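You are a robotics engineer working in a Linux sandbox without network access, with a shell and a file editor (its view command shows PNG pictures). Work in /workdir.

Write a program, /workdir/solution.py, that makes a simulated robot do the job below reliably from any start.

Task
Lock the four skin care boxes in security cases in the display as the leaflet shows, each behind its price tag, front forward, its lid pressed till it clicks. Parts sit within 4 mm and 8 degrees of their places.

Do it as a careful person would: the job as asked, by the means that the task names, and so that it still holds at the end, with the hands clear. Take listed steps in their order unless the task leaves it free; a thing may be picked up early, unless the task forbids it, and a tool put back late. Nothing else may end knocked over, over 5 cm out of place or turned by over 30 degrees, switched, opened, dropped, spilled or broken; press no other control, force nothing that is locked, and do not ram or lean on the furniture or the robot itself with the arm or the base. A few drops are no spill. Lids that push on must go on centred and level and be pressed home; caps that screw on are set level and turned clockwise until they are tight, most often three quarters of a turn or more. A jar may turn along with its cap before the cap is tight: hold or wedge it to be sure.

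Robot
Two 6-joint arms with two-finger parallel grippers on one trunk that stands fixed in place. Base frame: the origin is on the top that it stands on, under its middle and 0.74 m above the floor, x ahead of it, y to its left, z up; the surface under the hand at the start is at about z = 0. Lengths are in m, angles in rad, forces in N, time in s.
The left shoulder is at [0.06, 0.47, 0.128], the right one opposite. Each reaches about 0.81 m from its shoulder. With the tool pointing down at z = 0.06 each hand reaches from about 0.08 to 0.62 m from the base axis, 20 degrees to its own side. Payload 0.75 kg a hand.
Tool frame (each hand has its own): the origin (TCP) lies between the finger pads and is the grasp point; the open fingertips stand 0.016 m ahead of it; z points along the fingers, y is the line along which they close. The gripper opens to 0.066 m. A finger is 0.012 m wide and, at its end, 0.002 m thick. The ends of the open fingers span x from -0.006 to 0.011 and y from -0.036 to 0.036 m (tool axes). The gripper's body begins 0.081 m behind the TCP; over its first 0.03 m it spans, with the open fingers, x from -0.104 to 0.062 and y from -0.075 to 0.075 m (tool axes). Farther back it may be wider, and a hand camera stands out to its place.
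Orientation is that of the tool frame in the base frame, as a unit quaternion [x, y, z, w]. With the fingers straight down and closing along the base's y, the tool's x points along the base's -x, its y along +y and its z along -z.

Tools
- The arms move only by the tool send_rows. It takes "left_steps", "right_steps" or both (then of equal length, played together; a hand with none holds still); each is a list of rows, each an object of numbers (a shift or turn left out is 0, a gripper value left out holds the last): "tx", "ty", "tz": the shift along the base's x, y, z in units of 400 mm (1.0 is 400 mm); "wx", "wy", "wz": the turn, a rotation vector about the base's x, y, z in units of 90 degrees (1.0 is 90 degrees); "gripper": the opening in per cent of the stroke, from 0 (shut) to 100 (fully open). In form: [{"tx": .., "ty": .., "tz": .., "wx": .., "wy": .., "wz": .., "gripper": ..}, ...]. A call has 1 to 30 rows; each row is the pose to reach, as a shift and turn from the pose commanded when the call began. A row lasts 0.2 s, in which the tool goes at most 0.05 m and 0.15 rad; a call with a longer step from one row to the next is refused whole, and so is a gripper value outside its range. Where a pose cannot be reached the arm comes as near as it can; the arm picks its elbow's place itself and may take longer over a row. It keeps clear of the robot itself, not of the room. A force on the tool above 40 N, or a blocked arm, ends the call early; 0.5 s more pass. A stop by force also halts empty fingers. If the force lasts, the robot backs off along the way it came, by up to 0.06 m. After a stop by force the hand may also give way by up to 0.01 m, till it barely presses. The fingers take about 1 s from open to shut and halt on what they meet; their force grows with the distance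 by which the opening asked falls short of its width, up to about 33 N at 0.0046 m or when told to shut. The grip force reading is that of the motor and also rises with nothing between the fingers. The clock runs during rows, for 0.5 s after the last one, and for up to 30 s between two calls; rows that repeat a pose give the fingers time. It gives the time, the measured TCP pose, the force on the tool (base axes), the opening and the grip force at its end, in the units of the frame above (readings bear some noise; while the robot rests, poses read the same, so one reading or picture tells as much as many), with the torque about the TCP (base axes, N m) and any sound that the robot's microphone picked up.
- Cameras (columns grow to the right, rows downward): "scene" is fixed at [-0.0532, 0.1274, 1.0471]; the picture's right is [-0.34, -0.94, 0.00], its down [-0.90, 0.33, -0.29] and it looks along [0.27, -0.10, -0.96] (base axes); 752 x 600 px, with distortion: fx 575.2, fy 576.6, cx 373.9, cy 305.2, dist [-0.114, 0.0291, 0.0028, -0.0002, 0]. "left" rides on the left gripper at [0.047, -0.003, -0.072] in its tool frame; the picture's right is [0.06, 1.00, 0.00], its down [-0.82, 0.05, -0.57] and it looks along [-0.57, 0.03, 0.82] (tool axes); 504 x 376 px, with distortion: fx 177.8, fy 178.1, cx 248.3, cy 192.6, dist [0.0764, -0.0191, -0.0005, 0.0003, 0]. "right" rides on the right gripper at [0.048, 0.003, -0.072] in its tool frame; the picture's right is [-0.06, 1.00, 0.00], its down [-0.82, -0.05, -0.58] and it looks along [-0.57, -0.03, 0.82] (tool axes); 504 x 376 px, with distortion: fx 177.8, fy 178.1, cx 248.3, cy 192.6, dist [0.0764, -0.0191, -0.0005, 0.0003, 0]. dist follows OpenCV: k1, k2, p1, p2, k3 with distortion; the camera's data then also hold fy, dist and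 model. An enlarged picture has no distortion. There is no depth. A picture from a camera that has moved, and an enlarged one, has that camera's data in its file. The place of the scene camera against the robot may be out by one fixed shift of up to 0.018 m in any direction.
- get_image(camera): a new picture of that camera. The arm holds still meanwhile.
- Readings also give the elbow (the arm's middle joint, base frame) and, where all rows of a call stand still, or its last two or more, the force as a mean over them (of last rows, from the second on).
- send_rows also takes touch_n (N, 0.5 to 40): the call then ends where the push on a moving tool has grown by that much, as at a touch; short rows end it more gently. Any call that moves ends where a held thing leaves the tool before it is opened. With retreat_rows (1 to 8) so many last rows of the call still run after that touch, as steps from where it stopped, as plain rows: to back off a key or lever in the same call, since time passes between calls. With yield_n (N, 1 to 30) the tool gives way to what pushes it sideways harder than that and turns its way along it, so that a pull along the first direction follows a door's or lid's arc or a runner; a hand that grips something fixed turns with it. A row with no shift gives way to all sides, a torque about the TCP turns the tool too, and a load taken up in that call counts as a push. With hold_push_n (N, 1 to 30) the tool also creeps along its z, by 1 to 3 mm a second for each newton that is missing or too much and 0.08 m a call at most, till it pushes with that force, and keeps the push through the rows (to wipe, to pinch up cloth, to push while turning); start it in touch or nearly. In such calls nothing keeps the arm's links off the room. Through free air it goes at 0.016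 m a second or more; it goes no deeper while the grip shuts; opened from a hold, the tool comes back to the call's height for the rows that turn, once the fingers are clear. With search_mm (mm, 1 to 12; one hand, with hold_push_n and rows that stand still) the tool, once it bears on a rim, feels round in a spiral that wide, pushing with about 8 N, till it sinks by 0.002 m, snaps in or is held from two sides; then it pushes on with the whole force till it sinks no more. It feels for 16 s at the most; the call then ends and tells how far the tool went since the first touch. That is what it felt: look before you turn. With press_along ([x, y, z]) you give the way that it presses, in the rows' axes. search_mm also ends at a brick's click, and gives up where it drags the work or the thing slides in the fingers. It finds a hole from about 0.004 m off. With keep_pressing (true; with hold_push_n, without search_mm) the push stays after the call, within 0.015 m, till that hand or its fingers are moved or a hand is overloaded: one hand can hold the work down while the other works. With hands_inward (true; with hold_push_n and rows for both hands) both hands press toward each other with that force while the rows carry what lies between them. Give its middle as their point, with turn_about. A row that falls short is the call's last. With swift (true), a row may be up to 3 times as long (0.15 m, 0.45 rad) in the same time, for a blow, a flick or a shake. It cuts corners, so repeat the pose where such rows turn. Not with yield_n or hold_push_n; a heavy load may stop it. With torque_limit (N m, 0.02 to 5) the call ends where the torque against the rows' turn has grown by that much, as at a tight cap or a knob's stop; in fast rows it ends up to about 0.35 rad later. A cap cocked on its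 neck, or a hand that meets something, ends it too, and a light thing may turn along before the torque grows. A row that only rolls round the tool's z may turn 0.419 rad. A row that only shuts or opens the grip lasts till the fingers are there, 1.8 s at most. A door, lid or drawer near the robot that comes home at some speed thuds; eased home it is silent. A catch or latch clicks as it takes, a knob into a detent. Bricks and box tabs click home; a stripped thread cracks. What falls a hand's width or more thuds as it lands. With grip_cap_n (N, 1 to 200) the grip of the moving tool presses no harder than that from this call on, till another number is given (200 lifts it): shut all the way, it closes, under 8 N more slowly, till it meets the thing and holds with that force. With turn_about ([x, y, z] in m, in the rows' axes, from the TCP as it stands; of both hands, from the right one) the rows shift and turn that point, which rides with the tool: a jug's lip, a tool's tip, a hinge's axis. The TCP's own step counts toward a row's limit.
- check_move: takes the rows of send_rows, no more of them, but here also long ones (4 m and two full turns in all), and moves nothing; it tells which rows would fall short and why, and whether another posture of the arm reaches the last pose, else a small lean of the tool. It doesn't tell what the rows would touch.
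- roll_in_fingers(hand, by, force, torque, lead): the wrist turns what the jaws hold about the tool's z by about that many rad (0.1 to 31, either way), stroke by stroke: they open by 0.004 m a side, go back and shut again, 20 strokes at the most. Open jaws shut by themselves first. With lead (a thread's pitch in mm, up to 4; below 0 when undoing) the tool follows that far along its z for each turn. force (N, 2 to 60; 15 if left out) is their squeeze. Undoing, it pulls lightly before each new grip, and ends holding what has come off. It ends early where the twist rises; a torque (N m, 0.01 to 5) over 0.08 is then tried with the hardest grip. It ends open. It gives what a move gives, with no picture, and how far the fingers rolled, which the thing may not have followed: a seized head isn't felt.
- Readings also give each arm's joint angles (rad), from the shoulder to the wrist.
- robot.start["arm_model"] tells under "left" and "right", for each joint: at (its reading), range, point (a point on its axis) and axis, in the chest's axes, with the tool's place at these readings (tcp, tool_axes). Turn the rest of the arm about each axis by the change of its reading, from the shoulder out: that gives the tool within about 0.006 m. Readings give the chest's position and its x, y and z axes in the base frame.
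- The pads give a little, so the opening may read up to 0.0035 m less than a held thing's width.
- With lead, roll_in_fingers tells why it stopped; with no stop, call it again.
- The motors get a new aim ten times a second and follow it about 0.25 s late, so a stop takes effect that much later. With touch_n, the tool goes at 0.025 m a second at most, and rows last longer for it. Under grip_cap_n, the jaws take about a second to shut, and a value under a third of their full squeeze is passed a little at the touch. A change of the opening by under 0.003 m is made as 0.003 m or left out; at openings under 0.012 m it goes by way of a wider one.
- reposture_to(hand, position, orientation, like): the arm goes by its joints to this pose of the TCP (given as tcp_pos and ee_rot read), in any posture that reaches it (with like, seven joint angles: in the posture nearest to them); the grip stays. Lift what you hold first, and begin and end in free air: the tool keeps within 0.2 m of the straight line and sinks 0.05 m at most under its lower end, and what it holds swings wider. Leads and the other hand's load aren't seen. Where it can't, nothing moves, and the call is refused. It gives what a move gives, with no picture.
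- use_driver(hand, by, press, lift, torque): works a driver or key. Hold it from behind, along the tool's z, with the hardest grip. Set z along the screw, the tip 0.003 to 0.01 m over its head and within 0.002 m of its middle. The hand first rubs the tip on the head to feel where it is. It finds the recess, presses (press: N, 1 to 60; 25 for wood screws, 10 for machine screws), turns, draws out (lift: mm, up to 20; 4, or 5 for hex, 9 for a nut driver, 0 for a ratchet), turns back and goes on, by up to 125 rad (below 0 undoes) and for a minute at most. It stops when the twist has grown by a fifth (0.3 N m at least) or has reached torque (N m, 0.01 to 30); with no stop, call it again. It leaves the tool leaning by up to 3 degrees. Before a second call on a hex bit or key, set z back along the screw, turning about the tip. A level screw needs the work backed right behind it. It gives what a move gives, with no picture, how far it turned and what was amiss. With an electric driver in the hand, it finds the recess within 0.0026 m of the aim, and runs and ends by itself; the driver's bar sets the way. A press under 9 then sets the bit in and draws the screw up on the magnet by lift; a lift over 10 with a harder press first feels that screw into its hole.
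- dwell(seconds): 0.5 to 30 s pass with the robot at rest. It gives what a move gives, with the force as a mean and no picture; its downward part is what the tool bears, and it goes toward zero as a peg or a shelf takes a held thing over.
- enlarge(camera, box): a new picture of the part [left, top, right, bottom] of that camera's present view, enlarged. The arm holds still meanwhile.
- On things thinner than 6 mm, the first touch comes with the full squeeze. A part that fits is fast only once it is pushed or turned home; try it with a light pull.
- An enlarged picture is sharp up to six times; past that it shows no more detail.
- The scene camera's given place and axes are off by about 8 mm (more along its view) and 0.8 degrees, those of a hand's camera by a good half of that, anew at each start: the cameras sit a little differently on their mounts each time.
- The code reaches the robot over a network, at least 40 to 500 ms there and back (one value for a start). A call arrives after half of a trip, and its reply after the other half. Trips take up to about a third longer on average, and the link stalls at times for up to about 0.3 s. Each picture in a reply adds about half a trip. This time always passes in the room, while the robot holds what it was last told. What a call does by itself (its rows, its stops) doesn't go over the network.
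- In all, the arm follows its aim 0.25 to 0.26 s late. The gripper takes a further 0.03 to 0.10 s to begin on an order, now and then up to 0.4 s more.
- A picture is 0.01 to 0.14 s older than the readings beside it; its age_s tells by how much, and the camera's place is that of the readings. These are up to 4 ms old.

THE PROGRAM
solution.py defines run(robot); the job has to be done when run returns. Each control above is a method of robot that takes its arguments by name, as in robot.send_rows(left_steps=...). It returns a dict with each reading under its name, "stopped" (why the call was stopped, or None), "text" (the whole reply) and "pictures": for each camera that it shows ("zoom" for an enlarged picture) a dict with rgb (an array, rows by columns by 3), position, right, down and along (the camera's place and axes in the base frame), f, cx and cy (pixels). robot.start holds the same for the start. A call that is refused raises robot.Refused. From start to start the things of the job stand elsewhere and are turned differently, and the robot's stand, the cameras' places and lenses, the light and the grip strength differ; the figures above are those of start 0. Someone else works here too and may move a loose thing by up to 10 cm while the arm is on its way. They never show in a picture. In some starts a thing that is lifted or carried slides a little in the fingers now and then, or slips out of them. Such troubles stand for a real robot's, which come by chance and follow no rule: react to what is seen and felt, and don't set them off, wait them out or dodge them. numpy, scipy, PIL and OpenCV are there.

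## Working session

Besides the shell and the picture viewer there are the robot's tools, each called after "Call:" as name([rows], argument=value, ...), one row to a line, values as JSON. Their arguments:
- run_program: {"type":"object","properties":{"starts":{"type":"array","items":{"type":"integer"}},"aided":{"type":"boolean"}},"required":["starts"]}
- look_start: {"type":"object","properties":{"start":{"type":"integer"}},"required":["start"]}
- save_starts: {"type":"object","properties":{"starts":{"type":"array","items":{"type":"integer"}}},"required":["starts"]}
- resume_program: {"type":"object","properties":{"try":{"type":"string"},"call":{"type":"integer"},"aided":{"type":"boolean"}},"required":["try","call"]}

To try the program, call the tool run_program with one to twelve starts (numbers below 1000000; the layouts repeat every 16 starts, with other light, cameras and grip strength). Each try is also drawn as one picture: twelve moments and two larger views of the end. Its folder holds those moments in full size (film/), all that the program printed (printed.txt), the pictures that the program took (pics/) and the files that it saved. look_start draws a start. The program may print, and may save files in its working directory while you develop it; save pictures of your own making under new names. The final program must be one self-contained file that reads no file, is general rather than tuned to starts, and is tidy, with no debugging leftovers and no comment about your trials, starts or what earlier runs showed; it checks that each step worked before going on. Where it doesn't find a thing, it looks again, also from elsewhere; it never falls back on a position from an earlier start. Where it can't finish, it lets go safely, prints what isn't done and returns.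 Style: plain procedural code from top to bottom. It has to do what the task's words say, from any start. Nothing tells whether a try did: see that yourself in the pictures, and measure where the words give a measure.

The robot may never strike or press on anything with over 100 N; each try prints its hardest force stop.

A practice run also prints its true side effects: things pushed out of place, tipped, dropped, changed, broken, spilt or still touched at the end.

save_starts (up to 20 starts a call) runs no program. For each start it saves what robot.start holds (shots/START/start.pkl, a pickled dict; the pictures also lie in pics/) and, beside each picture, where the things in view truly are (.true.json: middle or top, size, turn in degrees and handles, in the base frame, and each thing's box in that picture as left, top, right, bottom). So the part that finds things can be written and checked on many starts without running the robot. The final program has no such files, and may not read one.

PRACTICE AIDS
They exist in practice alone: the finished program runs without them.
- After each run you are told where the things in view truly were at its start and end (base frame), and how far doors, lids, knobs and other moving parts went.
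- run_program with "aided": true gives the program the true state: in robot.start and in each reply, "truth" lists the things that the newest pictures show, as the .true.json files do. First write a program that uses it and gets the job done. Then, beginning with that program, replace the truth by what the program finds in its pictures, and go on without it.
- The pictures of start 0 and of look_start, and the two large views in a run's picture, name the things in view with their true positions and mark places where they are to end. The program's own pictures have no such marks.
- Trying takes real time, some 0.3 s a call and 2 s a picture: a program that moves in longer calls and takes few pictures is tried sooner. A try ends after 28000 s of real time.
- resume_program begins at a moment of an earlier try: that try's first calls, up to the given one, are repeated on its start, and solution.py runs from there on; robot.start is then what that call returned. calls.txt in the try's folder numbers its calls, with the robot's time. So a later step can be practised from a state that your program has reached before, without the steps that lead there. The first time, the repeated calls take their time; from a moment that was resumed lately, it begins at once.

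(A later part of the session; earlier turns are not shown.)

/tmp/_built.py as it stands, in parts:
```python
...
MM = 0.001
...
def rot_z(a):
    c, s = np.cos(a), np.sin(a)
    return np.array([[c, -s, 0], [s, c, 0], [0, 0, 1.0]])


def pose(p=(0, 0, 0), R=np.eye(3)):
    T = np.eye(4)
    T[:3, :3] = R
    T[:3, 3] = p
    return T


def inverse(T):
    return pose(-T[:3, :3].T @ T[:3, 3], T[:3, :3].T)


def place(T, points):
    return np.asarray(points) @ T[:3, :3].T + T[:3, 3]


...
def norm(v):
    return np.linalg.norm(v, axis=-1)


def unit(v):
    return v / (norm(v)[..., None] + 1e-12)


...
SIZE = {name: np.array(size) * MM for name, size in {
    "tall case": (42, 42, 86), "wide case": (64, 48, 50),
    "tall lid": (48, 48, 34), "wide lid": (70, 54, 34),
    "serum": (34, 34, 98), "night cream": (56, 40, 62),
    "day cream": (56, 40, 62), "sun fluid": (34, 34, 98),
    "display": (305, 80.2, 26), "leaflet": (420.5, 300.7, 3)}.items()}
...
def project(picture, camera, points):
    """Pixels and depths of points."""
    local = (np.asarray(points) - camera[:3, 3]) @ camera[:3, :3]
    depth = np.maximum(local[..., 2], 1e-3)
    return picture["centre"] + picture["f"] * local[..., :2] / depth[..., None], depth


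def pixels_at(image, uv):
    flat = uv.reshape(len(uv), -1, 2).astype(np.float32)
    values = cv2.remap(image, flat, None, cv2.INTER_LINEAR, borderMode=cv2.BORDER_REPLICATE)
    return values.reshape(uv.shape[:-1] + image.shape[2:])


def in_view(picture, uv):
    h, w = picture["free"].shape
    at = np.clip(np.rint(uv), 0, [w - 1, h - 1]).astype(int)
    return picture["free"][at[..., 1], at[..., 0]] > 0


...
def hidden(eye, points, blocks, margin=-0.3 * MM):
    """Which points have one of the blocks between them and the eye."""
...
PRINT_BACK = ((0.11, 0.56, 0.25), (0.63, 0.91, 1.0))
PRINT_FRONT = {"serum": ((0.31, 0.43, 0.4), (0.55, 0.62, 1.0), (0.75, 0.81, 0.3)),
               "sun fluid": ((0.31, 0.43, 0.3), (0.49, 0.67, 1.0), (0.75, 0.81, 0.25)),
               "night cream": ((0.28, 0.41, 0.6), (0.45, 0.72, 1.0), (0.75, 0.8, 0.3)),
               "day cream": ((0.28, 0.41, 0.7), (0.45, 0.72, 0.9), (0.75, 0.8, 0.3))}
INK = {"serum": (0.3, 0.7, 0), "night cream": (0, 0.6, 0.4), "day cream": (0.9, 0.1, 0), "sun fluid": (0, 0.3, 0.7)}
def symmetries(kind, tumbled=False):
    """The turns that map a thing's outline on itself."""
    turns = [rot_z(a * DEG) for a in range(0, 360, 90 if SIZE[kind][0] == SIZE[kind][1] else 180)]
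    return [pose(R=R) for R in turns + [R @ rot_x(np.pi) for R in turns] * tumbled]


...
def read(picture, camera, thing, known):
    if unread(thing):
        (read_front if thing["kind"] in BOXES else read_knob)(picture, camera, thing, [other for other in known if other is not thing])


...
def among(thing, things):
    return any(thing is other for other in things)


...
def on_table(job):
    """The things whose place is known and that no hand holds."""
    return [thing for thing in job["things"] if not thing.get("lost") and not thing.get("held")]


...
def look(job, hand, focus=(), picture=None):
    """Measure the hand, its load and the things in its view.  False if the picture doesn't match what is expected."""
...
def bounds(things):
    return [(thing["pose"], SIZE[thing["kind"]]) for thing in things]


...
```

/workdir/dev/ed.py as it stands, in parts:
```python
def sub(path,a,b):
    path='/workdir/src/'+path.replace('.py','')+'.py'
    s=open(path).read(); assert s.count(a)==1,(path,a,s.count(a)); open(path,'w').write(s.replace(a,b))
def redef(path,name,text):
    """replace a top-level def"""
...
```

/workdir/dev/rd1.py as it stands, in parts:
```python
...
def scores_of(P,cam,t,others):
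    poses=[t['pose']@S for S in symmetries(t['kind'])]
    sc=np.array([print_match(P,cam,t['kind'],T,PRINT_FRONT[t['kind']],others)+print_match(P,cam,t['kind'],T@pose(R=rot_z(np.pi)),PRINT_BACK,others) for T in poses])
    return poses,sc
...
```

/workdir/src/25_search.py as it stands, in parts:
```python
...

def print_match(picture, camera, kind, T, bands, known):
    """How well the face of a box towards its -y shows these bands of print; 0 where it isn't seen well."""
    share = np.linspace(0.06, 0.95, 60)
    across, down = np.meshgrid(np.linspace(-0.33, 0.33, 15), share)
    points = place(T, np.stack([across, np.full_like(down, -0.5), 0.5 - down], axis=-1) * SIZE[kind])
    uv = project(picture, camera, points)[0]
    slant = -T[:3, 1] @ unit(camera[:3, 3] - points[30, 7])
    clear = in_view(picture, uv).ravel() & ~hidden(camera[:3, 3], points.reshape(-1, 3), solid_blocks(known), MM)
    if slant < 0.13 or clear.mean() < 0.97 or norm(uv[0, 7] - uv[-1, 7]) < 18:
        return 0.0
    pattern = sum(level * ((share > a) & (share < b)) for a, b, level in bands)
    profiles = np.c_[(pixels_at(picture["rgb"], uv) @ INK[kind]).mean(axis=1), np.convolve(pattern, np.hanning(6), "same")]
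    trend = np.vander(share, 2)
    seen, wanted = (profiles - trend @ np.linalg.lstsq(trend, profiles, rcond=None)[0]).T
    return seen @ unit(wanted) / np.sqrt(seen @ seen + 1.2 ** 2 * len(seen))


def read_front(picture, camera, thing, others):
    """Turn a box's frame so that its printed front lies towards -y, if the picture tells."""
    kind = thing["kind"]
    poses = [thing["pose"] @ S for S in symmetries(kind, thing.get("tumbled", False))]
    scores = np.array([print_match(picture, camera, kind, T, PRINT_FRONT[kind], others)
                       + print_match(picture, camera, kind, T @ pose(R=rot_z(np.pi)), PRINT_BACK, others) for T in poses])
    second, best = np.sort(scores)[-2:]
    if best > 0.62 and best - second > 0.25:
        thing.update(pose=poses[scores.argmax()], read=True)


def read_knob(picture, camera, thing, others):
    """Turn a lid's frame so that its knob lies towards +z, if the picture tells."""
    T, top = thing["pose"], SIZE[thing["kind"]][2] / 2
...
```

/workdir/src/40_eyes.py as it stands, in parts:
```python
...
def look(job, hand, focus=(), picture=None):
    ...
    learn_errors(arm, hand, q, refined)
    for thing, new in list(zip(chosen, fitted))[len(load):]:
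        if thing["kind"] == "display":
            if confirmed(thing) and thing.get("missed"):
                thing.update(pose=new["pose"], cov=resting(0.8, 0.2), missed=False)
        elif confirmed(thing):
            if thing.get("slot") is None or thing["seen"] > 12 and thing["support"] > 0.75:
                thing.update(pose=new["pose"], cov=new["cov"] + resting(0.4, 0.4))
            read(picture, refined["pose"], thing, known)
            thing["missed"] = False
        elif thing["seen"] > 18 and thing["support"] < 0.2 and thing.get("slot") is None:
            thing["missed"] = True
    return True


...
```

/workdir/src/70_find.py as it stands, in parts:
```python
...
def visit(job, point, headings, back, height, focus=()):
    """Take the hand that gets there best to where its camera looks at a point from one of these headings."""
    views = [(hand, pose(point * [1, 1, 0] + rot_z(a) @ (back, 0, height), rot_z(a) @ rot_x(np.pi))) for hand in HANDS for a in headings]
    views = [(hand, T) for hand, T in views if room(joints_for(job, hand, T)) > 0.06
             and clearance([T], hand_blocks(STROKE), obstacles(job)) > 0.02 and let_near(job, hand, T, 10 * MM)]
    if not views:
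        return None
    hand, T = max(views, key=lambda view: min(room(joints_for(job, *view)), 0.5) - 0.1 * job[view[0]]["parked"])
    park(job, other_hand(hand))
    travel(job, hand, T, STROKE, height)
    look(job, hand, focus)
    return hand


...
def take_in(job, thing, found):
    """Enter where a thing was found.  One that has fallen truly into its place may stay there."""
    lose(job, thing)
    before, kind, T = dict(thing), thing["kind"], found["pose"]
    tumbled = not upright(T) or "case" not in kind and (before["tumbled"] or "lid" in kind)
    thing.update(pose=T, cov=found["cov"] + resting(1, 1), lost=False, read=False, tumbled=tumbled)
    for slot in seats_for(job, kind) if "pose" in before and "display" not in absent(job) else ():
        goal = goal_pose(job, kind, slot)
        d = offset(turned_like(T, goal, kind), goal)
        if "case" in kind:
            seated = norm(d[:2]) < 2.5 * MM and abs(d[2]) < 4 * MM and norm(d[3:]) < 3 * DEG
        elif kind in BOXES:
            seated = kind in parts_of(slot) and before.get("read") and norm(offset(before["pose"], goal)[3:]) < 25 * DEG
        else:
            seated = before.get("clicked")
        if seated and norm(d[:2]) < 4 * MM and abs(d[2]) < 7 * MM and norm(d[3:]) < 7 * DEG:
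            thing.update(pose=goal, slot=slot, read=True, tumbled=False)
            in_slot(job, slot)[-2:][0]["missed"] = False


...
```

```bash
cd /workdir && cat src/60_act* src/90_main*; cat dev/rd6.py
```

```text
# ---------------------------------------------------------------- moving among the things

def other_hand(hand):
    return HANDS[1 - HANDS.index(hand)]


def glide(job, hand, T, speed=0.06):
    """Straight to a true pose nearby."""
    follow(job, hand, timed(hand, straight(job, hand, tool_now(job, hand), T), speed))


def travel(job, hand, T, opening=None, lowest=0.0):
    """To a true pose, over whatever stands between."""
    arm, width = job[hand], max(job["reply"][hand + "_width"], opening or 0)
    moving = carrying(arm["load"], arm["grip"], width) if arm["load"] else hand_blocks(width)
    legs = route(job, hand, tool_now(job, hand), T, moving, obstacles(job), lowest)
    if legs is None:
        raise Trouble("no clear way for the %s arm" % hand)
    arm["parked"] = False
    if legs:
        follow(job, hand, np.concatenate([timed(hand, leg, 0.17) for leg in legs]), opening)


def berths(hand):
    """The poses in which a hand can wait: close beside its foot, or swung back and stretched."""
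    turns = [(rot_z(swing * np.sign(SHOULDER[hand][1])), reach) for swing, reach in ((1.23, 0.245), (1.7, 0.4), (2.2, 0.42), (2.7, 0.42))]
    return [pose(SHOULDER[hand] * [1, 1, 0] + R @ (reach, 0, 0.3), R @ rot_y(np.pi)) for R, reach in turns]


def best_berth(hand, picture):
    """The berth in which an arm hides least of the table from the scene camera; of like ones, the first."""
    spots = project(picture, picture["given"], TABLE[30:145:3, 28:-28:3] + UP * 0.02)[0]
    covers = [covered_by(picture, picture["given"], arm_chain(hand, joint_angles(hand, T))) for T in berths(hand)]
    hides = [in_view(dict(free=cover & picture["free"]), spots).mean() + 0.006 * i for i, cover in enumerate(covers)]
    return berths(hand)[np.argmin(hides)]


def park(job, hand):
    """Out of the way of the other arm and of the scene camera."""
    arm = job[hand]
    if not arm["parked"]:
        try:
            travel(job, hand, arm["berth"], lowest=0.2)
        except Trouble:
            now = tool_now(job, hand)
            glide(job, hand, shifted(now, UP * max(0, 0.2 - now[2, 3])))
            reposture(job, hand, berths(hand)[0])
            arm["synced"] = False
    if not arm["synced"]:
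        reposture(job, hand, arm["berth"])
    arm["parked"] = True


def set_opening(job, hand, opening):
    send(job, hand, [job[hand]["command"]], opening)
    return job["reply"][hand + "_width"]


def grasping(job, hand, width):
    """Shut the fingers and tell whether they stop at this width."""
    return -4.5 * MM < set_opening(job, hand, 0) - width < 2 * MM


def see(job, hand, thing):
    """Look, and make sure that a thing is where it is thought to be."""
    if not look(job, hand, [thing]) or not confirmed(thing):
        lose(job, thing)
        raise Trouble("the %s is not seen where it was" % thing["kind"])


# ---------------------------------------------------------------- taking and setting down

STIFFNESS = np.array([90.0, 190.0, 190.0, 20.0, 35.0, 10.0])
FINGERTIPS = np.array([(-6, 0, 17), (11, 0, 17)]) * MM


def pick(job, plan):
    hand, thing, grip, width = plan["hand"], plan["thing"], plan["grip"], plan["width"]
    arm = job[hand]
    arm["opening"] = min(STROKE, width + 0.02)
    park(job, other_hand(hand))
    rise = hover_rise(thing, thing["pose"] @ grip)
    for _ in range(4):
        unsure = doubt_at(job, hand, joints_for(job, hand, thing["pose"] @ grip)) > 3.5 * MM
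        travel(job, hand, shifted(thing["pose"] @ grip, UP * (rise + 0.04 * unsure)), arm["opening"])
        see(job, hand, thing)
        miss = offset(tool_now(job, hand), shifted(thing["pose"] @ grip, UP * rise))
        if norm(miss[:3]) < 4 * MM and norm(miss[3:]) < 3 * DEG:
            break
    for speed in (0.09, 0.06, 0.06):
        glide(job, hand, thing["pose"] @ grip, speed)
        see(job, hand, thing)
        miss = offset(tool_now(job, hand), thing["pose"] @ grip)
        if norm(miss[:3]) < 2.5 * MM and norm(miss[3:]) < 2 * DEG:
            break
    if norm(miss[:3]) > 6 * MM or not grasping(job, hand, width):
        arm["failed"].append(thing["pose"] @ grip)
        raise Trouble("the fingers did not close on the " + thing["kind"])
    thing.update(held=True, slot=None, regrip=False, clicked=False)
    along_pads = [1, 0, 1] * (inverse(thing["pose"] @ grip) @ tool_now(job, hand))[:3, 3]
    arm.update(load=thing, grip=grip @ pose(along_pads), width=width)


def see_load(job, plan):
    """Look at the held thing and at its slot; where it has slid in the fingers, make sure that the plan still works."""
    hand, thing, parts = plan["hand"], plan["thing"], in_slot(job, plan["slot"])
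    placed = look(job, hand, [thing, display_of(job)] + parts)
    if not confirmed(thing) or not placed and plan["slot"] is not None:
        raise Trouble("the %s is not seen in the fingers and over its place" % thing["kind"])
    slide = offset(job[hand]["grip"], plan["grip"])
    if norm(slide[:3]) > 5 * MM or norm(slide[3:]) > 4 * DEG:
        plan["grip"] = job[hand]["grip"]
        if not with_goals(job, [plan], [plan["goal"]], 0.02, obstacles(job, parts), most_lean(thing["kind"], plan["slot"])):
            raise Trouble("the %s slid in the fingers" % thing["kind"])


def seat_of(job, plan):
    """The planned goal, moved to where the slot's case truly stands."""
    goal = plan["goal"]
    for case in in_slot(job, plan["slot"])[:1]:
        nominal = goal_pose(job, case["kind"], plan["slot"])
        d = min((offset(case["pose"] @ S, nominal) for S in symmetries(case["kind"])), key=lambda d: abs(d[5]))
        goal = nudged(goal, d * [1, 1, 0, 0, 0, 1])
    return goal


def foot_gap(job, plan, height):
    """The nudge that takes the held thing's foot to this height over its seat, and how far its corners are out sideways."""
    thing, wanted = plan["thing"], shifted(seat_of(job, plan), UP * height)
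    half = SIZE[thing["kind"]] / 2
    foot, corners = pose(-UP * half[2]), rectangle(0, 0, -half[2], half[0], half[1])
    return offset(wanted @ foot, thing["pose"] @ foot), norm((place(thing["pose"], corners) - place(wanted, corners))[:, :2]).max()


def trim(job, hand, gap):
    """Close a small sideways gap of the load's foot by the waist and the wrist alone, which have little friction."""
    q, load, free = joints_now(job, hand), job[hand]["load"], [0, 3, 4, 5]
    foot = place(load["pose"], -UP * SIZE[load["kind"]][2] / 2)
    J = lever(foot - tool_now(job, hand)[:3, 3]) @ jacobian(hand, q)
    allowed = np.array([0.3 * MM, 0.3 * MM, 5 * MM, 0.8 * DEG, 0.8 * DEG, 0.4 * DEG])
    q[free] += np.linalg.lstsq(J[:, free] / allowed[:, None], gap / allowed, rcond=None)[0]
    follow(job, hand, [q])


def enter(job, plan, entry, within):
    """Line the held thing up just over the height at which it meets its seat's rim, and take it in."""
    hand, kind, over = plan["hand"], plan["thing"]["kind"], entry + 5 * MM
    glide(job, hand, shifted(seat_of(job, plan), UP * over) @ job[hand]["grip"])
    for _ in range(10):
        see_load(job, plan)
        gap, sideways = foot_gap(job, plan, over)
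        near = -4.5 * MM < gap[2] < 4 * MM and norm(gap[3:5]) < 2.2 * DEG and sideways < 5 * MM
        if sideways < within and (near or gap[2] > 0) or gap[2] > 7.5 * MM and sideways < 2.5 * MM:
            break
        if near:
            trim(job, hand, gap)
        else:
            glide(job, hand, shifted(seat_of(job, plan), UP * over) @ job[hand]["grip"])
        within += 0.15 * MM
    else:
        raise Trouble("the %s does not line up with its place" % kind)
    for _ in range(2):
        glide(job, hand, shifted(tool_now(job, hand), foot_gap(job, plan, entry - 5 * MM)[0][:3]), 0.03)
        see_load(job, plan)
        gap, sideways = foot_gap(job, plan, entry - 5 * MM)
        if gap[2] > -4 * MM and sideways < 4 * MM:
            return
    raise Trouble("the %s does not go in" % kind)


def press(job, hand):
    """Push straight down, harder by steps, till the lid clicks.  The joints give like springs."""
    lid, rest = job[hand]["load"], job[hand]["command"]
    give, aim, felt = jacobian(hand, joints_now(job, hand))[2] / STIFFNESS, 0.0, 0.0
    while not lid["clicked"] and felt < 36 and aim < 70:
        aim += np.clip(0.45 * (35 - felt), 2.5, 14)
        send(job, hand, [tool_pose(hand, joint_angles(hand, rest) - give * share) for share in (aim - 2, aim, aim, aim)])
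        felt = job["reply"][hand + "_force"][2]
    send(job, hand, [rest, rest])
    if not lid["clicked"]:
        raise Trouble("the lid did not click")


def let_go(job, hand, T, slot):
    """Open the fingers, take the load to rest at this pose, and rise from it."""
    arm, thing = job[hand], job[hand]["load"]
    opening = min(STROKE, arm["width"] + 0.012)
    if set_opening(job, hand, opening) < opening - 5 * MM and thing["kind"] in BOXES and slot is not None:
        raise Trouble("the fingers are hemmed in")
    doubt = 0 if slot is not None else doubt_at(job, hand, joints_now(job, hand))
    thing.update(held=False, pose=T, cov=resting(1.2 + doubt / MM, 2), slot=slot, tumbled=not upright(T) or unread(thing) and thing.get("tumbled"))
    arm["load"] = None
    now = tool_now(job, hand)
    glide(job, hand, shifted(now, UP * hover_rise(thing, now)), 0.12)


def lock(job, plan):
    """Take a lid down over its box and press it home.  Once it has clicked, nothing but letting go is left."""
    hand, lid = plan["hand"], plan["thing"]
    try:
        enter(job, plan, entry_depth(lid["kind"], plan["slot"]), 1.2 * MM)
        enter(job, plan, LID_OVERLAP, 0.8 * MM)
        press(job, hand)
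    except Trouble:
        if not lid["clicked"]:
            raise
        if tool_now(job, hand)[2, 3] > (seat_of(job, plan) @ job[hand]["grip"])[2, 3] + 4 * MM:
            glide(job, hand, seat_of(job, plan) @ job[hand]["grip"], 0.03)


def put(job, plan):
    hand, thing, slot = plan["hand"], plan["thing"], plan["slot"]
    arm, kind = job[hand], thing["kind"]
    entry = 0 if slot is None else entry_depth(kind, slot)
    travel(job, hand, shifted(plan["goal"], UP * (entry + 0.015)) @ arm["grip"])
    see_load(job, plan)
    if slot is None:
        glide(job, hand, plan["goal"] @ arm["grip"], 0.04)
    elif "lid" in kind:
        lock(job, plan)
    else:
        enter(job, plan, entry, 1.2 * MM)
        seat = seat_of(job, plan)
        rim = seat[2, 3] - SIZE[kind][2] / 2 + entry
        tips = place(seat @ arm["grip"], FINGERTIPS)[:, 2].min()
        glide(job, hand, shifted(seat, UP * max(0.7 * MM, rim + 11 * MM - tips)) @ arm["grip"])
    let_go(job, hand, seat_of(job, plan), slot)
    if not look(job, hand, [thing]) or thing["support"] < 0.5:
        thing["missed"] = True
        raise Trouble("the %s is not seen where it was set down" % kind)


# ---------------------------------------------------------------- the job

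MOST_FAILURES = 8


def begin(robot):
    """Clear the scene camera's view, find the things and calibrate the hands."""
    job = dict(robot=robot, reply=robot.start, things=[])
    for hand in HANDS:
        job[hand] = dict(errors=np.zeros(len(ERROR_SIZE)), doubt=np.diag(ERROR_SIZE ** 2), looked_at=np.zeros(6),
                         load=None, opening=STROKE, lag_up=LAG_UP.copy(), lag_down=LAG_DOWN.copy(), parked=True, failed=[],
                         berth=best_berth(hand, prepare(robot.start["pictures"]["scene"])))
        reposture(job, hand, berths(hand)[0])
        reposture(job, hand, job[hand]["berth"])
    first_survey(job)
    for hand in HANDS:
        at_start, picture = dict(job, reply=robot.start), prepare(robot.start["pictures"][hand])
        given = inverse(reading(at_start, hand)) @ picture["given"]
        mounts = [camera_mount(picture, given)]
        if mounts[0][0] < 0.8:
            mounts.append(camera_mount(picture_of(job, hand), given))
        job[hand]["mount"] = max(mounts, key=lambda mount: mount[0])[1]
        look(at_start, hand, picture=picture)
    return job


def next_pairs(job):
    """The parts to move next, each with a slot that lacks it: a held one, a fallen one, else those of the first step that isn't finished."""
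    loose = [thing for thing in parts_among(on_table(job)) if thing.get("slot") is None and thing.get("failures", 0) < MOST_FAILURES]
    strays = [thing for thing in loose if thing.get("tumbled") and thing.get("failures", 0) < 4]
    for thing in [thing for thing in job["things"] if thing.get("held")] + [thing for thing in strays if not upright(thing["pose"])]:
        return [(thing, slot) for slot in range(len(POCKETS)) if thing["kind"] in lacking(job, slot)]
    pairs = [(thing, slot) for slot in range(len(POCKETS)) for thing in loose if lacking(job, slot)[:1] == [thing["kind"]]]
    pairs = [(thing, slot) for thing, slot in pairs if len(in_slot(job, slot)) == min(len(in_slot(job, other)) for _, other in pairs)]
    return [pair for pair in pairs if among(pair[0], strays)] or pairs


def recover(job):
    """After a step that failed: rise clear, and find out what the hands hold and where the things are."""
    for hand in HANDS:
        arm, load = job[hand], job[hand]["load"]
        if load and not grasping(job, hand, arm["width"]):
            load.update(pose=tool_now(job, hand) @ inverse(arm["grip"]), held=False, lost=True, tumbled=True)
            arm["load"] = load = None
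        if not arm["parked"]:
            if not load:
                set_opening(job, hand, max(job["reply"][hand + "_width"], arm["opening"]))
            now = tool_now(job, hand)
            glide(job, hand, shifted(now, UP * max(0.01, 0.16 - now[2, 3])))
            if load:
                if not arm["synced"]:
                    reposture(job, hand, reading(job, hand))
                look(job, hand)
                return
    for _ in range(3 * ("display" not in absent(job))):
        survey(job)
        if check_by_hand(job):
            break
    hunt(job)


def work(job):
    """Move part after part; after any trouble, and once at the end, look everything over."""
    robot, troubled, checked = job["robot"], bool(absent(job)), False
    for _ in range(70):
        thing = None
        try:
            if troubled or any(other.get("missed") for other in on_table(job)):
                recover(job)
            pairs = [] if "display" in absent(job) else next_pairs(job)
            if not pairs and checked:
                return
            troubled = checked = not pairs
            for thing, _ in pairs:
                if unread(thing) and not thing.get("held"):
                    go_round(job, thing)
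            if pairs:
                thing = pairs[0][0]
                plan = plan_move(job, pairs)
                thing = plan["thing"]
                if not thing.get("held"):
                    pick(job, plan)
                put(job, plan)
                thing["failures"] = thing.get("failures", 0) + (not plan.get("helps", True))
        except (Trouble, robot.Refused):
            troubled = True
            if thing:
                thing["failures"] = thing.get("failures", 0) + 1
                thing["regrip"] = thing.get("held", False) and thing["failures"] % 3 == 0


def clear_hand(job, hand):
    """Set what a hand still holds down on the nearest free spot, as it hangs, and take the hand away."""
    arm, load = job[hand], job[hand]["load"]
    if load:
        T, spots = tool_now(job, hand) @ inverse(arm["grip"]), free_spots(job, load)[0]
        goal = pose(spots[norm(spots - T[:3, 3]).argmin()] + UP * half_height(load["kind"], T), T[:3, :3])
        travel(job, hand, shifted(goal, UP * 0.02) @ arm["grip"])
        glide(job, hand, goal @ arm["grip"], 0.03)
        let_go(job, hand, goal, None)
    park(job, hand)


def run(robot):
    job = begin(robot)
    work(job)
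    for hand in HANDS:
        try:
            clear_hand(job, hand)
        except (Trouble, robot.Refused) as trouble:
            print("Not done: the %s hand is not clear (%s)." % (hand, trouble))
    for slot, (_, _, box) in enumerate(POCKETS):
        for kind in lacking(job, slot):
            print("Not done: the %s is not in its place behind the %s tag." % (kind, box))
    if not any(lacking(job, slot) for slot in range(len(POCKETS))):
        print("All four boxes are locked in their cases.")
import sys; sys.path.insert(0,'/workdir/dev')
from lib import *
F=pickle.load(open('/tmp/faces.pkl','rb')); share=np.linspace(0.06,0.95,60); cols=np.linspace(-0.45,0.45,19)
def score(f,bands,mode):
    g=f['rgb']@INK[f['kind']]; pattern=np.convolve(sum(l*((share>a)&(share<b)) for a,b,l in bands),np.hanning(6),'same')
    mid=g[:,3:-3].mean(1); edge=(g[:,0]+g[:,-1])/2
    prof=mid-edge if 'm' in mode else mid
    trend=np.vander(share,3 if 'q' in mode else 2); p=np.c_[prof,pattern,edge]
    s,w,e=(p-trend@np.linalg.lstsq(trend,p,rcond=None)[0]).T
    return s@unit(w)/np.sqrt(s@s+1.2**2*len(s)+('e' in mode)*(e@e))
if __name__=='__main__':
  for mode in ('','q','m','e','qe','mq','me'):
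    for f in F: f['F'],f['B']=score(f,PRINT_FRONT[f['kind']],mode),score(f,PRINT_BACK,mode)
    for name,keep in (('all',lambda f:f['hid']<0.03 and f['rows']>0.15),('opaque+res',lambda f:f['hid2']<0.03 and f['rows']>0.3 and f['colsr']>0.3)):
        out=[]
        for z in (False,True):
            S=[f for f in F if f['zoom']==z and keep(f)]
            wrong=sorted([f[k] for f in S for k in 'FB' if f['what']!=k])[::-1]
            out.append('wrong %s F %s B %s n%d'%(np.round(wrong[:3],2),*[np.percentile([f[k] for f in S if f['what']==k],[10,25,50]).round(2) for k in 'FB'],sum(f['what']!='S' for f in S)))
        print('%-3s%-11s'%(mode,name),' || '.join(out))
```

```bash
cd /workdir && ls dev; cat dev/rd5.py; cat dev/rd2.py; cat dev/lib.py; cat dev/ed.py; python dev/rd6.py
```

```text
__pycache__
c1.py
c2.py
cat.py
d0.py
d1.py
d2.py
d3.py
d4.py
d5.py
data.py
disp.py
e1.py
ed.py
f1.py
f2.py
f3.py
f4.py
fake.py
g1.py
g2.py
h1.py
h2.py
h3.py
harness.py
k1.py
k2.py
k3.py
k4.py
k5.py
k6.py
kin.py
l1.py
l2.py
lg.sh
lib.py
m1.py
m2.py
mont.py
o1.py
o2.py
o3.py
o4.py
o5.py
o6.py
o7.py
p1.py
p2.py
p3.py
p4.py
p5.py
r1.py
r2.py
r3.py
r4.py
r5.py
rd1.py
rd2.py
rd3.py
rd4.py
rd5.py
rd6.py
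rig.py
s1.py
s10.py
s11.py
s2.py
s3.py
s4.py
s5.py
s6.py
s7.py
s8.py
s9.py
t1.py
tr.py
x_body.py
x_drop.py
x_inj.py
x_long.py
x_probe.py
x_stiff.py
import sys; sys.path.insert(0,'/workdir/dev')
from rd1 import *
share=np.linspace(0.06,0.95,60); cols=np.linspace(-0.45,0.45,19)
F=[]
for f in sorted(glob.glob('/tmp/r[dz]_*.pkl')):
    for n,kind,P,cam,t,others,yaw in pickle.load(open(f,'rb')):
        P['rgb']=P['rgb'].astype(np.float32)
        for S in symmetries(kind)+([] if SIZE[kind][0]==SIZE[kind][1] else []):
            T=t['pose']@S; a,d=np.meshgrid(cols,share)
            pts=place(T,np.stack([a,np.full_like(d,-0.5),0.5-d],-1)*SIZE[kind]); uv=project(P,cam,pts)[0]
            slant=-T[:3,1]@unit(cam[:3,3]-pts[30,9])
            if slant<0.1 or in_view(P,uv).mean()<0.97: continue
            J=np.array([(uv[30,-1]-uv[30,0])/(0.9*SIZE[kind][0]),(uv[-1,9]-uv[0,9])/(0.89*SIZE[kind][2])])*MM
            area=abs(np.linalg.det(J)); e=(np.degrees(np.arctan2(T[1,0],T[0,0]))-yaw+180)%360-180
            F.append(dict(n=n[23:26]+'/'+n[-7:-4],zoom='zoom' in n,kind=kind,rgb=pixels_at(P['rgb'],uv),slant=slant,rows=area/norm(J[0]),colsr=area/norm(J[1]),
                hid=hidden(cam[:3,3],pts.reshape(-1,3),solid_blocks(others),MM).mean(),hid2=hidden(cam[:3,3],pts.reshape(-1,3),bounds(others),MM).mean(),what='F' if abs(e)<30 else 'B' if abs(e)>150 else 'S'))
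pickle.dump(F,open('/tmp/faces.pkl','wb')); print(len(F),sum(f['zoom'] for f in F))
import sys; sys.path.insert(0,'/workdir/dev')
from rd1 import *
R=[]
for f in sorted(glob.glob('/tmp/rd_*.pkl')):
    for n,kind,P,cam,t,others,yaw in pickle.load(open(f,'rb')):
        P['rgb']=P['rgb'].astype(np.float32); row=[n,kind]
        for oth in (others,[]):
            poses,sc=scores_of(P,cam,t,oth); T=poses[sc.argmax()]; e=(np.degrees(np.arctan2(T[1,0],T[0,0]))-yaw+180)%360-180
            row.append((np.sort(sc)[-1],np.sort(sc)[-2],abs(e)<30))
        R.append(row)
for k in (2,3):
    ok=[r for r in R if r[k][0]>0.62 and r[k][0]-r[k][1]>0.25]
    print('with others' if k==2 else 'no others',len(R),'reads',len(ok),'wrong',[(r[0][14:],r[1],round(r[k][0],2),round(r[k][1],2)) for r in ok if not r[k][2]])
    print('  wrong best pct',np.percentile([r[k][0] for r in R if not r[k][2]],[50,90,99,100]),'right',np.percentile([r[k][0] for r in ok if r[k][2]],[10,25,50,75]))
import glob, pickle, json, sys, time
_src=''.join(open(f).read() for f in sorted(glob.glob('/workdir/src/*.py')))
open('/tmp/_built.py','w').write(_src)
exec(compile(_src,'/tmp/_built.py','exec'))
np.set_printoptions(precision=3,suppress=True,linewidth=170)
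def kind_of(n):
    n=n.replace('security ','').replace('lock ','').replace(' box','').replace('case leaflet','leaflet')
    return n if n in SIZE else None
def true_things(truth,sd=(0.3,0.3,0.05),rd=(0.02,0.02,0.3)):
    out=[]
    for t in truth:
        k=kind_of(t['name'])
        if k: out.append(dict(kind=k,pose=pose(t['centre'],rot_z(t['yaw']*DEG)),cov=spread(np.array(sd),np.array(rd))))
    return out
def draw(picture,camera,things,scale=1,gain=1.3,others=()):
    im=np.clip(picture['rgb']*gain,0,255).astype(np.uint8)[:,:,::-1].copy()
    im[picture['free']==0]=im[picture['free']==0]//2+np.array([60,0,0],np.uint8)
    im=cv2.resize(im,None,fx=scale,fy=scale,interpolation=cv2.INTER_CUBIC)
    for t in things:
        e=visible_edges(picture,camera,t,list(things)+list(others))
        if len(e['uv'])==0: continue
        d,tr=edge_points(picture,e,2)
        for u,dd,w in zip(e['uv'],d,tr):
            c=(0,255,0) if w>0.3 and abs(dd)<1.2 else (0,0,255)
            cv2.circle(im,tuple(np.rint(((u+0.5)*scale-0.5)*16).astype(int)),16,c,-1,cv2.LINE_AA,4)
    return im
def back(picture,camera,uv,z):
    d=camera[:3,:3]@np.r_[(np.array(uv)-picture['centre'])/picture['f'],1]
    return camera[:3,3]+d*(z-camera[2,3])/d[2]
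def fmt(d): return '['+' '.join('%5.1f'%v for v in d[:3]/MM)+' |'+' '.join('%5.2f'%v for v in d[3:]/DEG)+']'
def grid(ims,cols,path):
    h=max(i.shape[0] for i in ims); w=max(i.shape[1] for i in ims)
    c=np.zeros(((len(ims)+cols-1)//cols*h,cols*w,3),np.uint8)
    for k,i in enumerate(ims): c[k//cols*h:k//cols*h+i.shape[0],k%cols*w:k%cols*w+i.shape[1]]=i
    cv2.imwrite(path,c)
from PIL import Image
def load_pic(path):
    j=json.load(open(path.replace('.png','.json'))); j['rgb']=np.array(Image.open(path).convert('RGB')); return j
def sub(path,a,b):
    path='/workdir/src/'+path.replace('.py','')+'.py'
    s=open(path).read(); assert s.count(a)==1,(path,a,s.count(a)); open(path,'w').write(s.replace(a,b))
def redef(path,name,text):
    """replace a top-level def"""
    import re
    path='/workdir/src/'+path.replace('.py','')+'.py'; s=open(path).read()
    m=re.search(r'^def %s\(.*?(?=^\S|\Z)'%name,s,re.S|re.M) if False else None
    a=s.index('def %s('%name); assert a==0 or s[a-1]=='\n'
    m=re.search(r'\n\n\n(?=\S)|\Z',s[a:]); b=a+m.start()
    open(path,'w').write(s[:a]+text.strip('\n')+('\n' if b==len(s) else '')+s[b:] if text else s[:a]+s[b:].lstrip('\n'))
   all         wrong [0.85 0.78 0.75] F [0.71 0.8  0.86] B [0.36 0.59 0.7 ] n317 || wrong [0.64 0.6  0.55] F [0.71 0.77 0.81] B [0.65 0.71 0.76] n196
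   opaque+res  wrong [0.85 0.69 0.56] F [0.79 0.82 0.87] B [0.6  0.67 0.72] n125 || wrong [0.64 0.6  0.55] F [0.71 0.76 0.81] B [0.65 0.71 0.76] n194
q  all         wrong [0.86 0.76 0.75] F [0.3  0.54 0.66] B [0.47 0.63 0.73] n317 || wrong [0.67 0.39 0.39] F [0.5  0.57 0.64] B [0.67 0.74 0.76] n196
q  opaque+res  wrong [0.86 0.46 0.46] F [0.55 0.6  0.67] B [0.63 0.7  0.75] n125 || wrong [0.67 0.39 0.39] F [0.5  0.57 0.64] B [0.68 0.74 0.77] n194
m  all         wrong [0.68 0.65 0.65] F [0.59 0.74 0.82] B [0.2  0.44 0.59] n317 || wrong [0.58 0.57 0.54] F [0.68 0.74 0.8 ] B [0.65 0.71 0.76] n196
m  opaque+res  wrong [0.65 0.6  0.58] F [0.68 0.79 0.82] B [0.4  0.56 0.64] n125 || wrong [0.58 0.57 0.54] F [0.69 0.74 0.8 ] B [0.66 0.72 0.77] n194
e  all         wrong [0.73 0.66 0.61] F [0.6  0.71 0.8 ] B [0.27 0.49 0.62] n317 || wrong [0.49 0.48 0.44] F [0.69 0.75 0.8 ] B [0.6  0.7  0.75] n196
e  opaque+res  wrong [0.73 0.61 0.39] F [0.71 0.74 0.83] B [0.53 0.63 0.67] n125 || wrong [0.49 0.48 0.44] F [0.69 0.76 0.8 ] B [0.61 0.7  0.76] n194
qe all         wrong [0.75 0.61 0.47] F [0.23 0.46 0.6 ] B [0.38 0.53 0.65] n317 || wrong [0.41 0.34 0.32] F [0.5  0.56 0.63] B [0.65 0.73 0.76] n196
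qe opaque+res  wrong [0.75 0.32 0.32] F [0.5  0.55 0.62] B [0.59 0.64 0.69] n125 || wrong [0.41 0.34 0.32] F [0.5  0.57 0.63] B [0.66 0.73 0.76] n194
mq all         wrong [0.76 0.59 0.56] F [0.3  0.45 0.62] B [0.2  0.46 0.6 ] n317 || wrong [0.65 0.65 0.62] F [0.51 0.58 0.64] B [0.65 0.73 0.76] n196
mq opaque+res  wrong [0.76 0.47 0.46] F [0.46 0.59 0.65] B [0.42 0.57 0.65] n125 || wrong [0.65 0.65 0.62] F [0.52 0.58 0.64] B [0.66 0.73 0.77] n194
me all         wrong [0.57 0.55 0.53] F [0.35 0.61 0.76] B [0.11 0.29 0.5 ] n317 || wrong [0.42 0.39 0.37] F [0.65 0.72 0.78] B [0.63 0.71 0.75] n196
me opaque+res  wrong [0.57 0.55 0.45] F [0.62 0.73 0.8 ] B [0.31 0.46 0.59] n125 || wrong [0.42 0.39 0.37] F [0.65 0.72 0.79] B [0.64 0.71 0.75] n194
```

```bash
cd /workdir && cp -r src /tmp/src_v6b && cat > /tmp/e.py <<'EOF'
import sys; sys.path.insert(0,'/workdir/dev')
from ed import *
redef('25_search','print_match','''
def print_match(picture, camera, kind, T, bands, known):
    """How well the face of a box towards its -y shows these bands of print between plain margins; 0 where it isn't seen well."""
    share = np.linspace(0.06, 0.95, 60)
    across, down = np.meshgrid(np.linspace(-0.45, 0.45, 19), share)
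    points = place(T, np.stack([across, np.full_like(down, -0.5), 0.5 - down], axis=-1) * SIZE[kind])
    uv = project(picture, camera, points)[0]
    slant = -T[:3, 1] @ unit(camera[:3, 3] - points[30, 9])
    per_mm = np.array([uv[30, -1] - uv[30, 0], uv[-1, 9] - uv[0, 9]]) * MM / (0.9 * SIZE[kind][[0, 2], None])
    clear = in_view(picture, uv).ravel() & ~hidden(camera[:3, 3], points.reshape(-1, 3), bounds(known), MM)
    if slant < 0.1 or clear.mean() < 0.97 or abs(np.linalg.det(per_mm)) < 0.3 * norm(per_mm).max():
        return 0.0
    ink, pattern = pixels_at(picture["rgb"], uv) @ INK[kind], sum(level * ((share > a) & (share < b)) for a, b, level in bands)
    profiles = np.c_[ink[:, 3:-3].mean(axis=1), ink[:, [0, -1]].mean(axis=1), np.convolve(pattern, np.hanning(6), "same")]
    trend = np.vander(share, 2)
    seen, margins, wanted = (profiles - trend @ np.linalg.lstsq(trend, profiles, rcond=None)[0]).T
    return seen @ unit(wanted) / np.sqrt(seen @ seen + margins @ margins + 1.2 ** 2 * len(seen))
''')
redef('25_search','read_front','''
def read_front(picture, camera, thing, others):
    """Turn a box's frame so that its printed front lies towards -y, if the picture tells.  It counts as read once two views agree."""
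    kind = thing["kind"]
    poses = [thing["pose"] @ S for S in symmetries(kind, thing.get("tumbled", False))]
    scores = np.array([print_match(picture, camera, kind, T, PRINT_FRONT[kind], others)
                       + print_match(picture, camera, kind, T @ pose(R=rot_z(np.pi)), PRINT_BACK, others) for T in poses])
    second, best = np.sort(scores)[-2:]
    if best > 0.58 and best - second > 0.25:
        T, before = poses[scores.argmax()], thing.get("views", []) * (scores.argmax() == 0)
        views = before + [place(inverse(T), camera[:3, 3])]
        thing.update(pose=T, views=views, read=norm(views[-1] - views).max() > 0.05)
''')
sub('25_search','''thing.get("views", []) * (scores.argmax() == 0)''','''thing.get("views", []) if scores.argmax() == 0 else []''')
sub('40_eyes','''            read(picture, refined["pose"], thing, known)
            thing["missed"] = False
''','''            if not among(thing, focus):
                read(picture, refined["pose"], thing, known)
            thing["missed"] = False
''')
sub('70_find','''    look(job, hand, focus)
    return hand
''','''    for thing in filter(confirmed, focus) if look(job, hand, focus) else ():
        read(job[hand]["picture"], job[hand]["eye"]["pose"], thing, on_table(job))
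    return hand
''')
sub('70_find','lost=False, read=False, tumbled=tumbled)','lost=False, read=False, views=[], tumbled=tumbled)')
EOF
python /tmp/e.py && cat dev/rd1.py && python dev/rd2.py; cat dev/harness.py; cat build.sh
```

```text
# single reads of box fronts in hand pictures against the truth
import sys; sys.path.insert(0,'/workdir/dev')
from o1 import *
def scores_of(P,cam,t,others):
    poses=[t['pose']@S for S in symmetries(t['kind'])]
    sc=np.array([print_match(P,cam,t['kind'],T,PRINT_FRONT[t['kind']],others)+print_match(P,cam,t['kind'],T@pose(R=rot_z(np.pi)),PRINT_BACK,others) for T in poses])
    return poses,sc
def one(r):
    out=[]; s=int(r.split('start')[-1])
    for f in sorted(glob.glob(r+'/looks/*.pkl'))[:70]:
        st,hand,P,focus,truth=pickle.load(open(f,'rb')); job=pickle.loads(st); P=dict(P,rgb=P['rgb'].astype(np.float32))
        if not truth or not any(t['kind'] in BOXES and t.get('slot') is None and not t.get('held') for t in job['things']): continue
        if not look(job,hand,[job['things'][i] for i in focus],picture=P): continue
        P,cam=job[hand]['picture'],job[hand]['eye']['pose']; known=on_table(job)+[t for t in job['things'] if t.get('held')]
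        for t in on_table(job):
            if t['kind'] in BOXES and t.get('slot') is None and confirmed(t) and upright(t['pose']):
                u=[u for u in truth if u['name']==t['kind']+' box' and norm(t['pose'][:3,3]-u['centre'])<0.012 and u.get('tilt',0)<5]
                if u: out.append((f,t['kind'],dict(P,rgb=P['rgb'].astype(np.float16)),cam,t,[o for o in known if o is not t],u[0]['yaw']))
    pickle.dump(out,open('/tmp/rd_%s.pkl'%r.split('/')[-1],'wb')); return len(out)
if __name__=='__main__':
    cv2.setNumThreads(1)
    with mp.Pool(2) as p: print(p.map(one,sorted(glob.glob('/workdir/runs/'+sys.argv[1]))))
with others 926 reads 109 wrong [('034_start115/looks/001.pkl', 'sun fluid', np.float64(0.73), np.float64(0.0))]
  wrong best pct [0.187 0.303 0.373 0.732] right [0.651 0.689 0.756 0.839]
no others 926 reads 122 wrong [('034_start115/looks/001.pkl', 'sun fluid', np.float64(0.73), np.float64(0.0))]
  wrong best pct [0.197 0.316 0.561 0.732] right [0.653 0.686 0.736 0.834]


# ================= development harness
import pickle, time, traceback, os, sys
np.set_printoptions(precision=3,suppress=True,linewidth=170)
_LOG=open('log.txt','w'); _N=[0]; _JOB=[None]
def log(*a): print(*a,file=_LOG); _LOG.flush()
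def fmt(d): return '['+' '.join('%5.1f'%v for v in d[:3]/MM)+' |'+' '.join('%5.2f'%v for v in d[3:]/DEG)+']'
def _draw(picture,camera,things,scale=2,gain=1.3):
    im=np.clip(picture['rgb']*gain,0,255).astype(np.uint8)[:,:,::-1].copy()
    im[picture['free']==0]=im[picture['free']==0]//2+np.array([60,0,0],np.uint8)
    im=cv2.resize(im,None,fx=scale,fy=scale,interpolation=cv2.INTER_CUBIC)
    for t in things:
        e=visible_edges(picture,camera,t,things)
        if len(e['uv'])==0: continue
        d,tr=edge_points(picture,e,2)
        for u,dd,w in zip(e['uv'],d,tr):
            cv2.circle(im,tuple(np.rint(((u+0.5)*scale-0.5)*16).astype(int)),18,(0,255,0) if w>0.3 and abs(dd)<1.2 else (0,0,255),-1,cv2.LINE_AA,4)
    return im
LIMIT=globals().get('LIMIT',700); SEED=globals().get('SEED',0); INJECT=globals().get('INJECT',0); MOST_DROPS=globals().get('MOST_DROPS',3)
class _Rec:
    def __init__(s,r): s._r=r; s.start=r.start; s.Refused=r.Refused; s.n=0; s.moves=[]; s.truth=None; s.asked=0; s.drop=None; s.rng=np.random.default_rng(int(r.start['pictures']['scene']['rgb'][::7,::7].sum())+SEED); s.drops=0
    def __getattr__(s,name):
        def call(**kw):
            s.n+=1
            s.asked+=name=='check_move'
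            if s.n-s.asked>LIMIT or s.asked>1500: raise RuntimeError('call limit')
            dropping=None
            if s.drop and name=='send_rows' and s.drop['hand']+'_steps' in kw and len(kw[s.drop['hand']+'_steps'])>1:
                key=s.drop['hand']+'_steps'; rows=kw[key]
                if s.drop['rows']<len(rows) or s.drop.get('force'):
                    k=min(s.drop['rows'],len(rows)-1); kw={key:rows[:k]+[dict(x,gripper=min(100,100*(s.drop['width']+0.004)/STROKE)) for x in (rows[k:]+rows[-1:]*2)[:3]]}
                    dropping=key; s.drop=None; s.drops+=1; log('  INJECT drop in row',k,'of',len(rows))
                else: s.drop['rows']-=len(rows)
            try:
                r=getattr(s._r,name)(**kw)
                if dropping: s.n+=1; r=dict(s._r.send_rows(**{dropping:[dict(gripper=0)]}),stopped='injected: the held thing left the tool')
            except s.Refused as e: log('  REFUSED',name,str(e)[:200]); raise
            if 'clock' in r and 'left_tcp_pos' in r:
                s.clock=r['clock']; s.moves.append((s.n,name,kw,{k:v for k,v in r.items() if k not in('pictures','truth')}))
                extra=[l for l in r['text'].split('\n') if l.split(':')[0] not in r or 'heard' in l or 'out of reach' in l]
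                if r.get('stopped') or extra: log('   #%d t=%.0f'%(s.n,r['clock']),name,'STOPPED' if r.get('stopped') else '',r.get('stopped') or '',' / '.join(extra)[:400])
            if r.get('truth'): s.truth=r['truth']
            s.last=r
            return r
        return call
def _wrap(name,before=None,after=None):
    f=globals()[name]
    def g(*a,**k):
        c=before(*a,**k) if before else None
        r=f(*a,**k)
        if after: after(c,r,*a,**k)
        return r
    globals()[name]=g
def _state(job): return {k:({a:b for a,b in v.items() if a!='picture'} if k in HANDS else v) for k,v in job.items() if k not in('robot','reply','bare')}|dict(reply={k:v for k,v in job['reply'].items() if k!='pictures'})
def _look0(job,hand,focus=(),picture=None,**k):
    _JOB[0]=job; return job[hand]['errors'],pickle.dumps(_state(job)),job[hand].get('grip'),time.process_time()
def _look1(c,ok,job,hand,focus=(),picture=None,**k):
    _N[0]+=1; arm=job[hand]; R=job['robot']; os.makedirs('looks',exist_ok=True)
    things=on_table(job)+([arm['load']] if arm['load'] else [])
    s='  L%03d #%d t=%.0f %s %s %.1fs arm%s'%(_N[0],R.n,job['reply']['clock'],hand[0],'ok' if ok else 'FAIL',time.process_time()-c[3],fmt(offset(tool_now(job,hand),true_tool(hand,joints_now(job,hand),c[0]))))
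    if arm['load']:
        s+=' inhand'+fmt(offset(inverse(arm['grip']),inverse(c[2])))
        if _GOAL: s+=' goal'+fmt(offset(arm['load']['pose'],seat_of(job,_GOAL[0])))
    s+=' '+' '.join('%s%s:%.2f/%.0f'%('*' if t.get('held') else '',''.join(w[0] for w in t['kind'].split()),t['support'],t['seen']) for t in things if t.get('seen',0)>3)
    log(s)
    cv2.imwrite('looks/%03d.jpg'%_N[0],_draw(arm['picture'],arm['eye']['pose'],things))
    P=arm['picture']; pickle.dump((c[1],hand,dict({k:P[k] for k in('free','f','centre','given','barrel')},rgb=P['rgb'].astype(np.float16)),[[i for i,t in enumerate(job['things']) if t is f][0] for f in focus],getattr(R,'truth',None)),open('looks/%03d.pkl'%_N[0],'wb'))
_wrap('look',_look0,_look1)
_GOAL=[]
def _pick0(job,plan,*a,**k):
    _GOAL[:]=[]; t=plan['thing']; R=job['robot']
    log('PICK #%d t=%.0f'%(R.n,job['reply']['clock']),t['kind'],t['pose'][:3,3],plan['hand'],'tilt %.0f cost %.1f'%(np.degrees(np.arcsin((t['pose']@plan['grip'])[2,0])),plan['cost']),'DETOUR %s'%plan['goal'][:3,3] if plan['slot'] is None else 'slot %d'%plan['slot'],'read' if t.get('read') else '')
    pickle.dump(_state(job),open('state_%03d.pkl'%R.n,'wb'))
def _pick1(c,r,job,plan,*a,**k):
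    R=job['robot']; log('  gripped %.1f force %.0f'%(job['reply'][plan['hand']+'_width']/MM,job['reply'][plan['hand']+'_grip_force']))
    if plan.get('drop') or R.rng.random()<INJECT and R.drops<MOST_DROPS:
        R.drop=dict(hand=plan['hand'],width=plan['width'],rows=int(R.rng.integers(2,6) if R.rng.random()<0.35 else R.rng.integers(5,26)),force=plan.get('drop')==2)
_wrap('pick',_pick0,_pick1)
_wrap('let_go',lambda job,*a,**k: setattr(job['robot'],'drop',None))
def _put0(job,plan): _GOAL[:]=[plan]
def _put1(c,r,job,plan): log('  PUT slot',plan['slot'],fmt(offset(plan['thing']['pose'],plan['goal'])))
_wrap('put',_put0,_put1)
def _press1(c,r,job,hand):
    out=[]
    for n,name,kw,r in job['robot'].moves:
        if n>c:
            W=rot_z(joint_angles(hand,reading(dict(reply=r),hand))[0]); out.append('%s%s'%(np.round(np.array(r[hand+'_force'])@W).astype(int),'*'*('heard' in r)))
    log('  PRESS',*out)
_wrap('press',lambda job,hand: job['robot'].n,_press1)
def _things(job): return ' '.join('%s%s(%.0f,%.0f,%.0f)%s'%(''.join(w[0] for w in t['kind'].split()),'' if upright(t['pose']) else '~',*(t['pose'][:3,3]/MM),''.join('!'+k for k in('lost','missed') if t.get(k))) for t in job['things'] if t['kind'] not in('leaflet',))
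def _survey0(job):
    _JOB[0]=job; pickle.dump(_state(job),open('survey_%03d.pkl'%job['robot'].n,'wb')); return time.process_time()
_wrap('survey',_survey0,lambda c,r,job: log('SURVEY #%d %.1fs'%(job['robot'].n,time.process_time()-c),_things(job),absent(job)))
_wrap('first_survey',None,lambda c,r,job: log('FIRST',_things(job),absent(job)))
_wrap('visit',lambda job,point,h,*a,**k: log('VISIT #%d'%job['robot'].n,point))
_NAMES={'tall case':'tall security case','wide case':'wide security case','tall lid':'tall lock lid','wide lid':'wide lock lid'}
def _err(R,f):
    same=[u for u in R.truth or [] if u['name']==_NAMES.get(f['kind'],f['kind']+' box')]
    u=min(same,key=lambda u:norm(f['pose'][:3,3]-u['centre']),default=None)
    return '' if u is None else 'err%s/%s'%(np.round((f['pose'][:3,3]-u['centre'])/MM).astype(int),u.get('tilt',0))
def _f(R,f): return 'm%.2f z%.0f t%.0f%s %s'%(f['merit'],f['pose'][2,3]/MM,np.degrees(np.arccos(np.clip(f['pose'][2,2],-1,1))),'a'*bool(f.get('aslant')),_err(R,f))
_wrap('take_in',None,lambda c,r,job,t,f: log('  FOUND',f['kind'],f['pose'][:3,3],_f(job['robot'],f),'slot',t['slot']))
_K=[0]
def _crop(P,cam,things,c,s):
    uv,dp=project(P,cam,c); r=int(0.075*P['f']/dp*s)
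    return cv2.resize(cv2.getRectSubPix(_draw(P,cam,things,s,1.4),(2*r,2*r),tuple(map(float,uv*s))),(300,300),interpolation=cv2.INTER_AREA)
def _fits1(c,fits,job,picture,kind,enough):
    R=job['robot']; _K[0]+=1; os.makedirs('finds',exist_ok=True)
    log('  FITS%d %s %.0fs'%(_K[0],kind,time.process_time()-c),' | '.join(_f(R,f) for f in fits[:3]))
    cv2.imwrite('finds/%02d_scene.jpg'%_K[0],np.where(unexplained(job,picture)[...,None]>0,np.uint8([255,0,255]),np.clip(picture['rgb']*1.3,0,255).astype(np.uint8)[:,:,::-1]))
    if fits: cv2.imwrite('finds/%02d_fit.jpg'%_K[0],_crop(fits[0]['zoom'],job['scene']['pose'],fits[:1]+on_table(job),fits[0]['pose'][:3,3],1))
_wrap('fits_in_scene',lambda *a: time.process_time(),_fits1)
def _cross1(c,f,job,picture,camera,guess):
    c=f['merit']; log('    cross',_f(job['robot'],guess),'->',_f(job['robot'],f))
    if c>_K[-1]*(len(_K)>1): cv2.imwrite('finds/%02d_hand.jpg'%_K[0],_crop(picture,camera['pose'],[f]+on_table(job),f['pose'][:3,3],3)); _K[1:]=[c]
_wrap('cross_checked',None,_cross1)
_wrap('examine',lambda *a: _K.__delitem__(slice(1,None)))
_wrap('present_grip',lambda p,arm: time.process_time(),lambda c,r,p,arm: log('  SLID %.1fs'%(time.process_time()-c),fmt(offset(inverse(r),inverse(arm['grip'])))) if r is not arm['grip'] else None)
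_wrap('plan_move',lambda *a: time.process_time(),lambda c,r,*a: log('  planned in %.1fs'%(time.process_time()-c)) if time.process_time()-c>4 else None)
_T=Trouble.__init__
_TR=[]
def _trouble(s,*a): log('  TROUBLE',*a); _TR.append(str(a[0])[:60]); _T(s,*a)
Trouble.__init__=_trouble
_run=run
def run(robot):
    R=_Rec(robot)
    try: _run(R)
    except Exception: tb='\n'.join(l[:150] for l in traceback.format_exc().split('\n') if l.strip(' ^~')); print('CRASH',tb[-300:]); log(tb)
    print(len(_TR),'troubles',_TR[:4])
    pickle.dump(R.moves,open('moves.pkl','wb'))
    if _JOB[0]: pickle.dump(_state(_JOB[0]),open('state_end.pkl','wb'))
#!/bin/sh
cd /workdir
if [ "$1" = final ]; then cat src/*.py > solution.py; else cat src/*.py $2 dev/harness.py > solution.py; fi
python -m py_compile solution.py && wc -l solution.py
```

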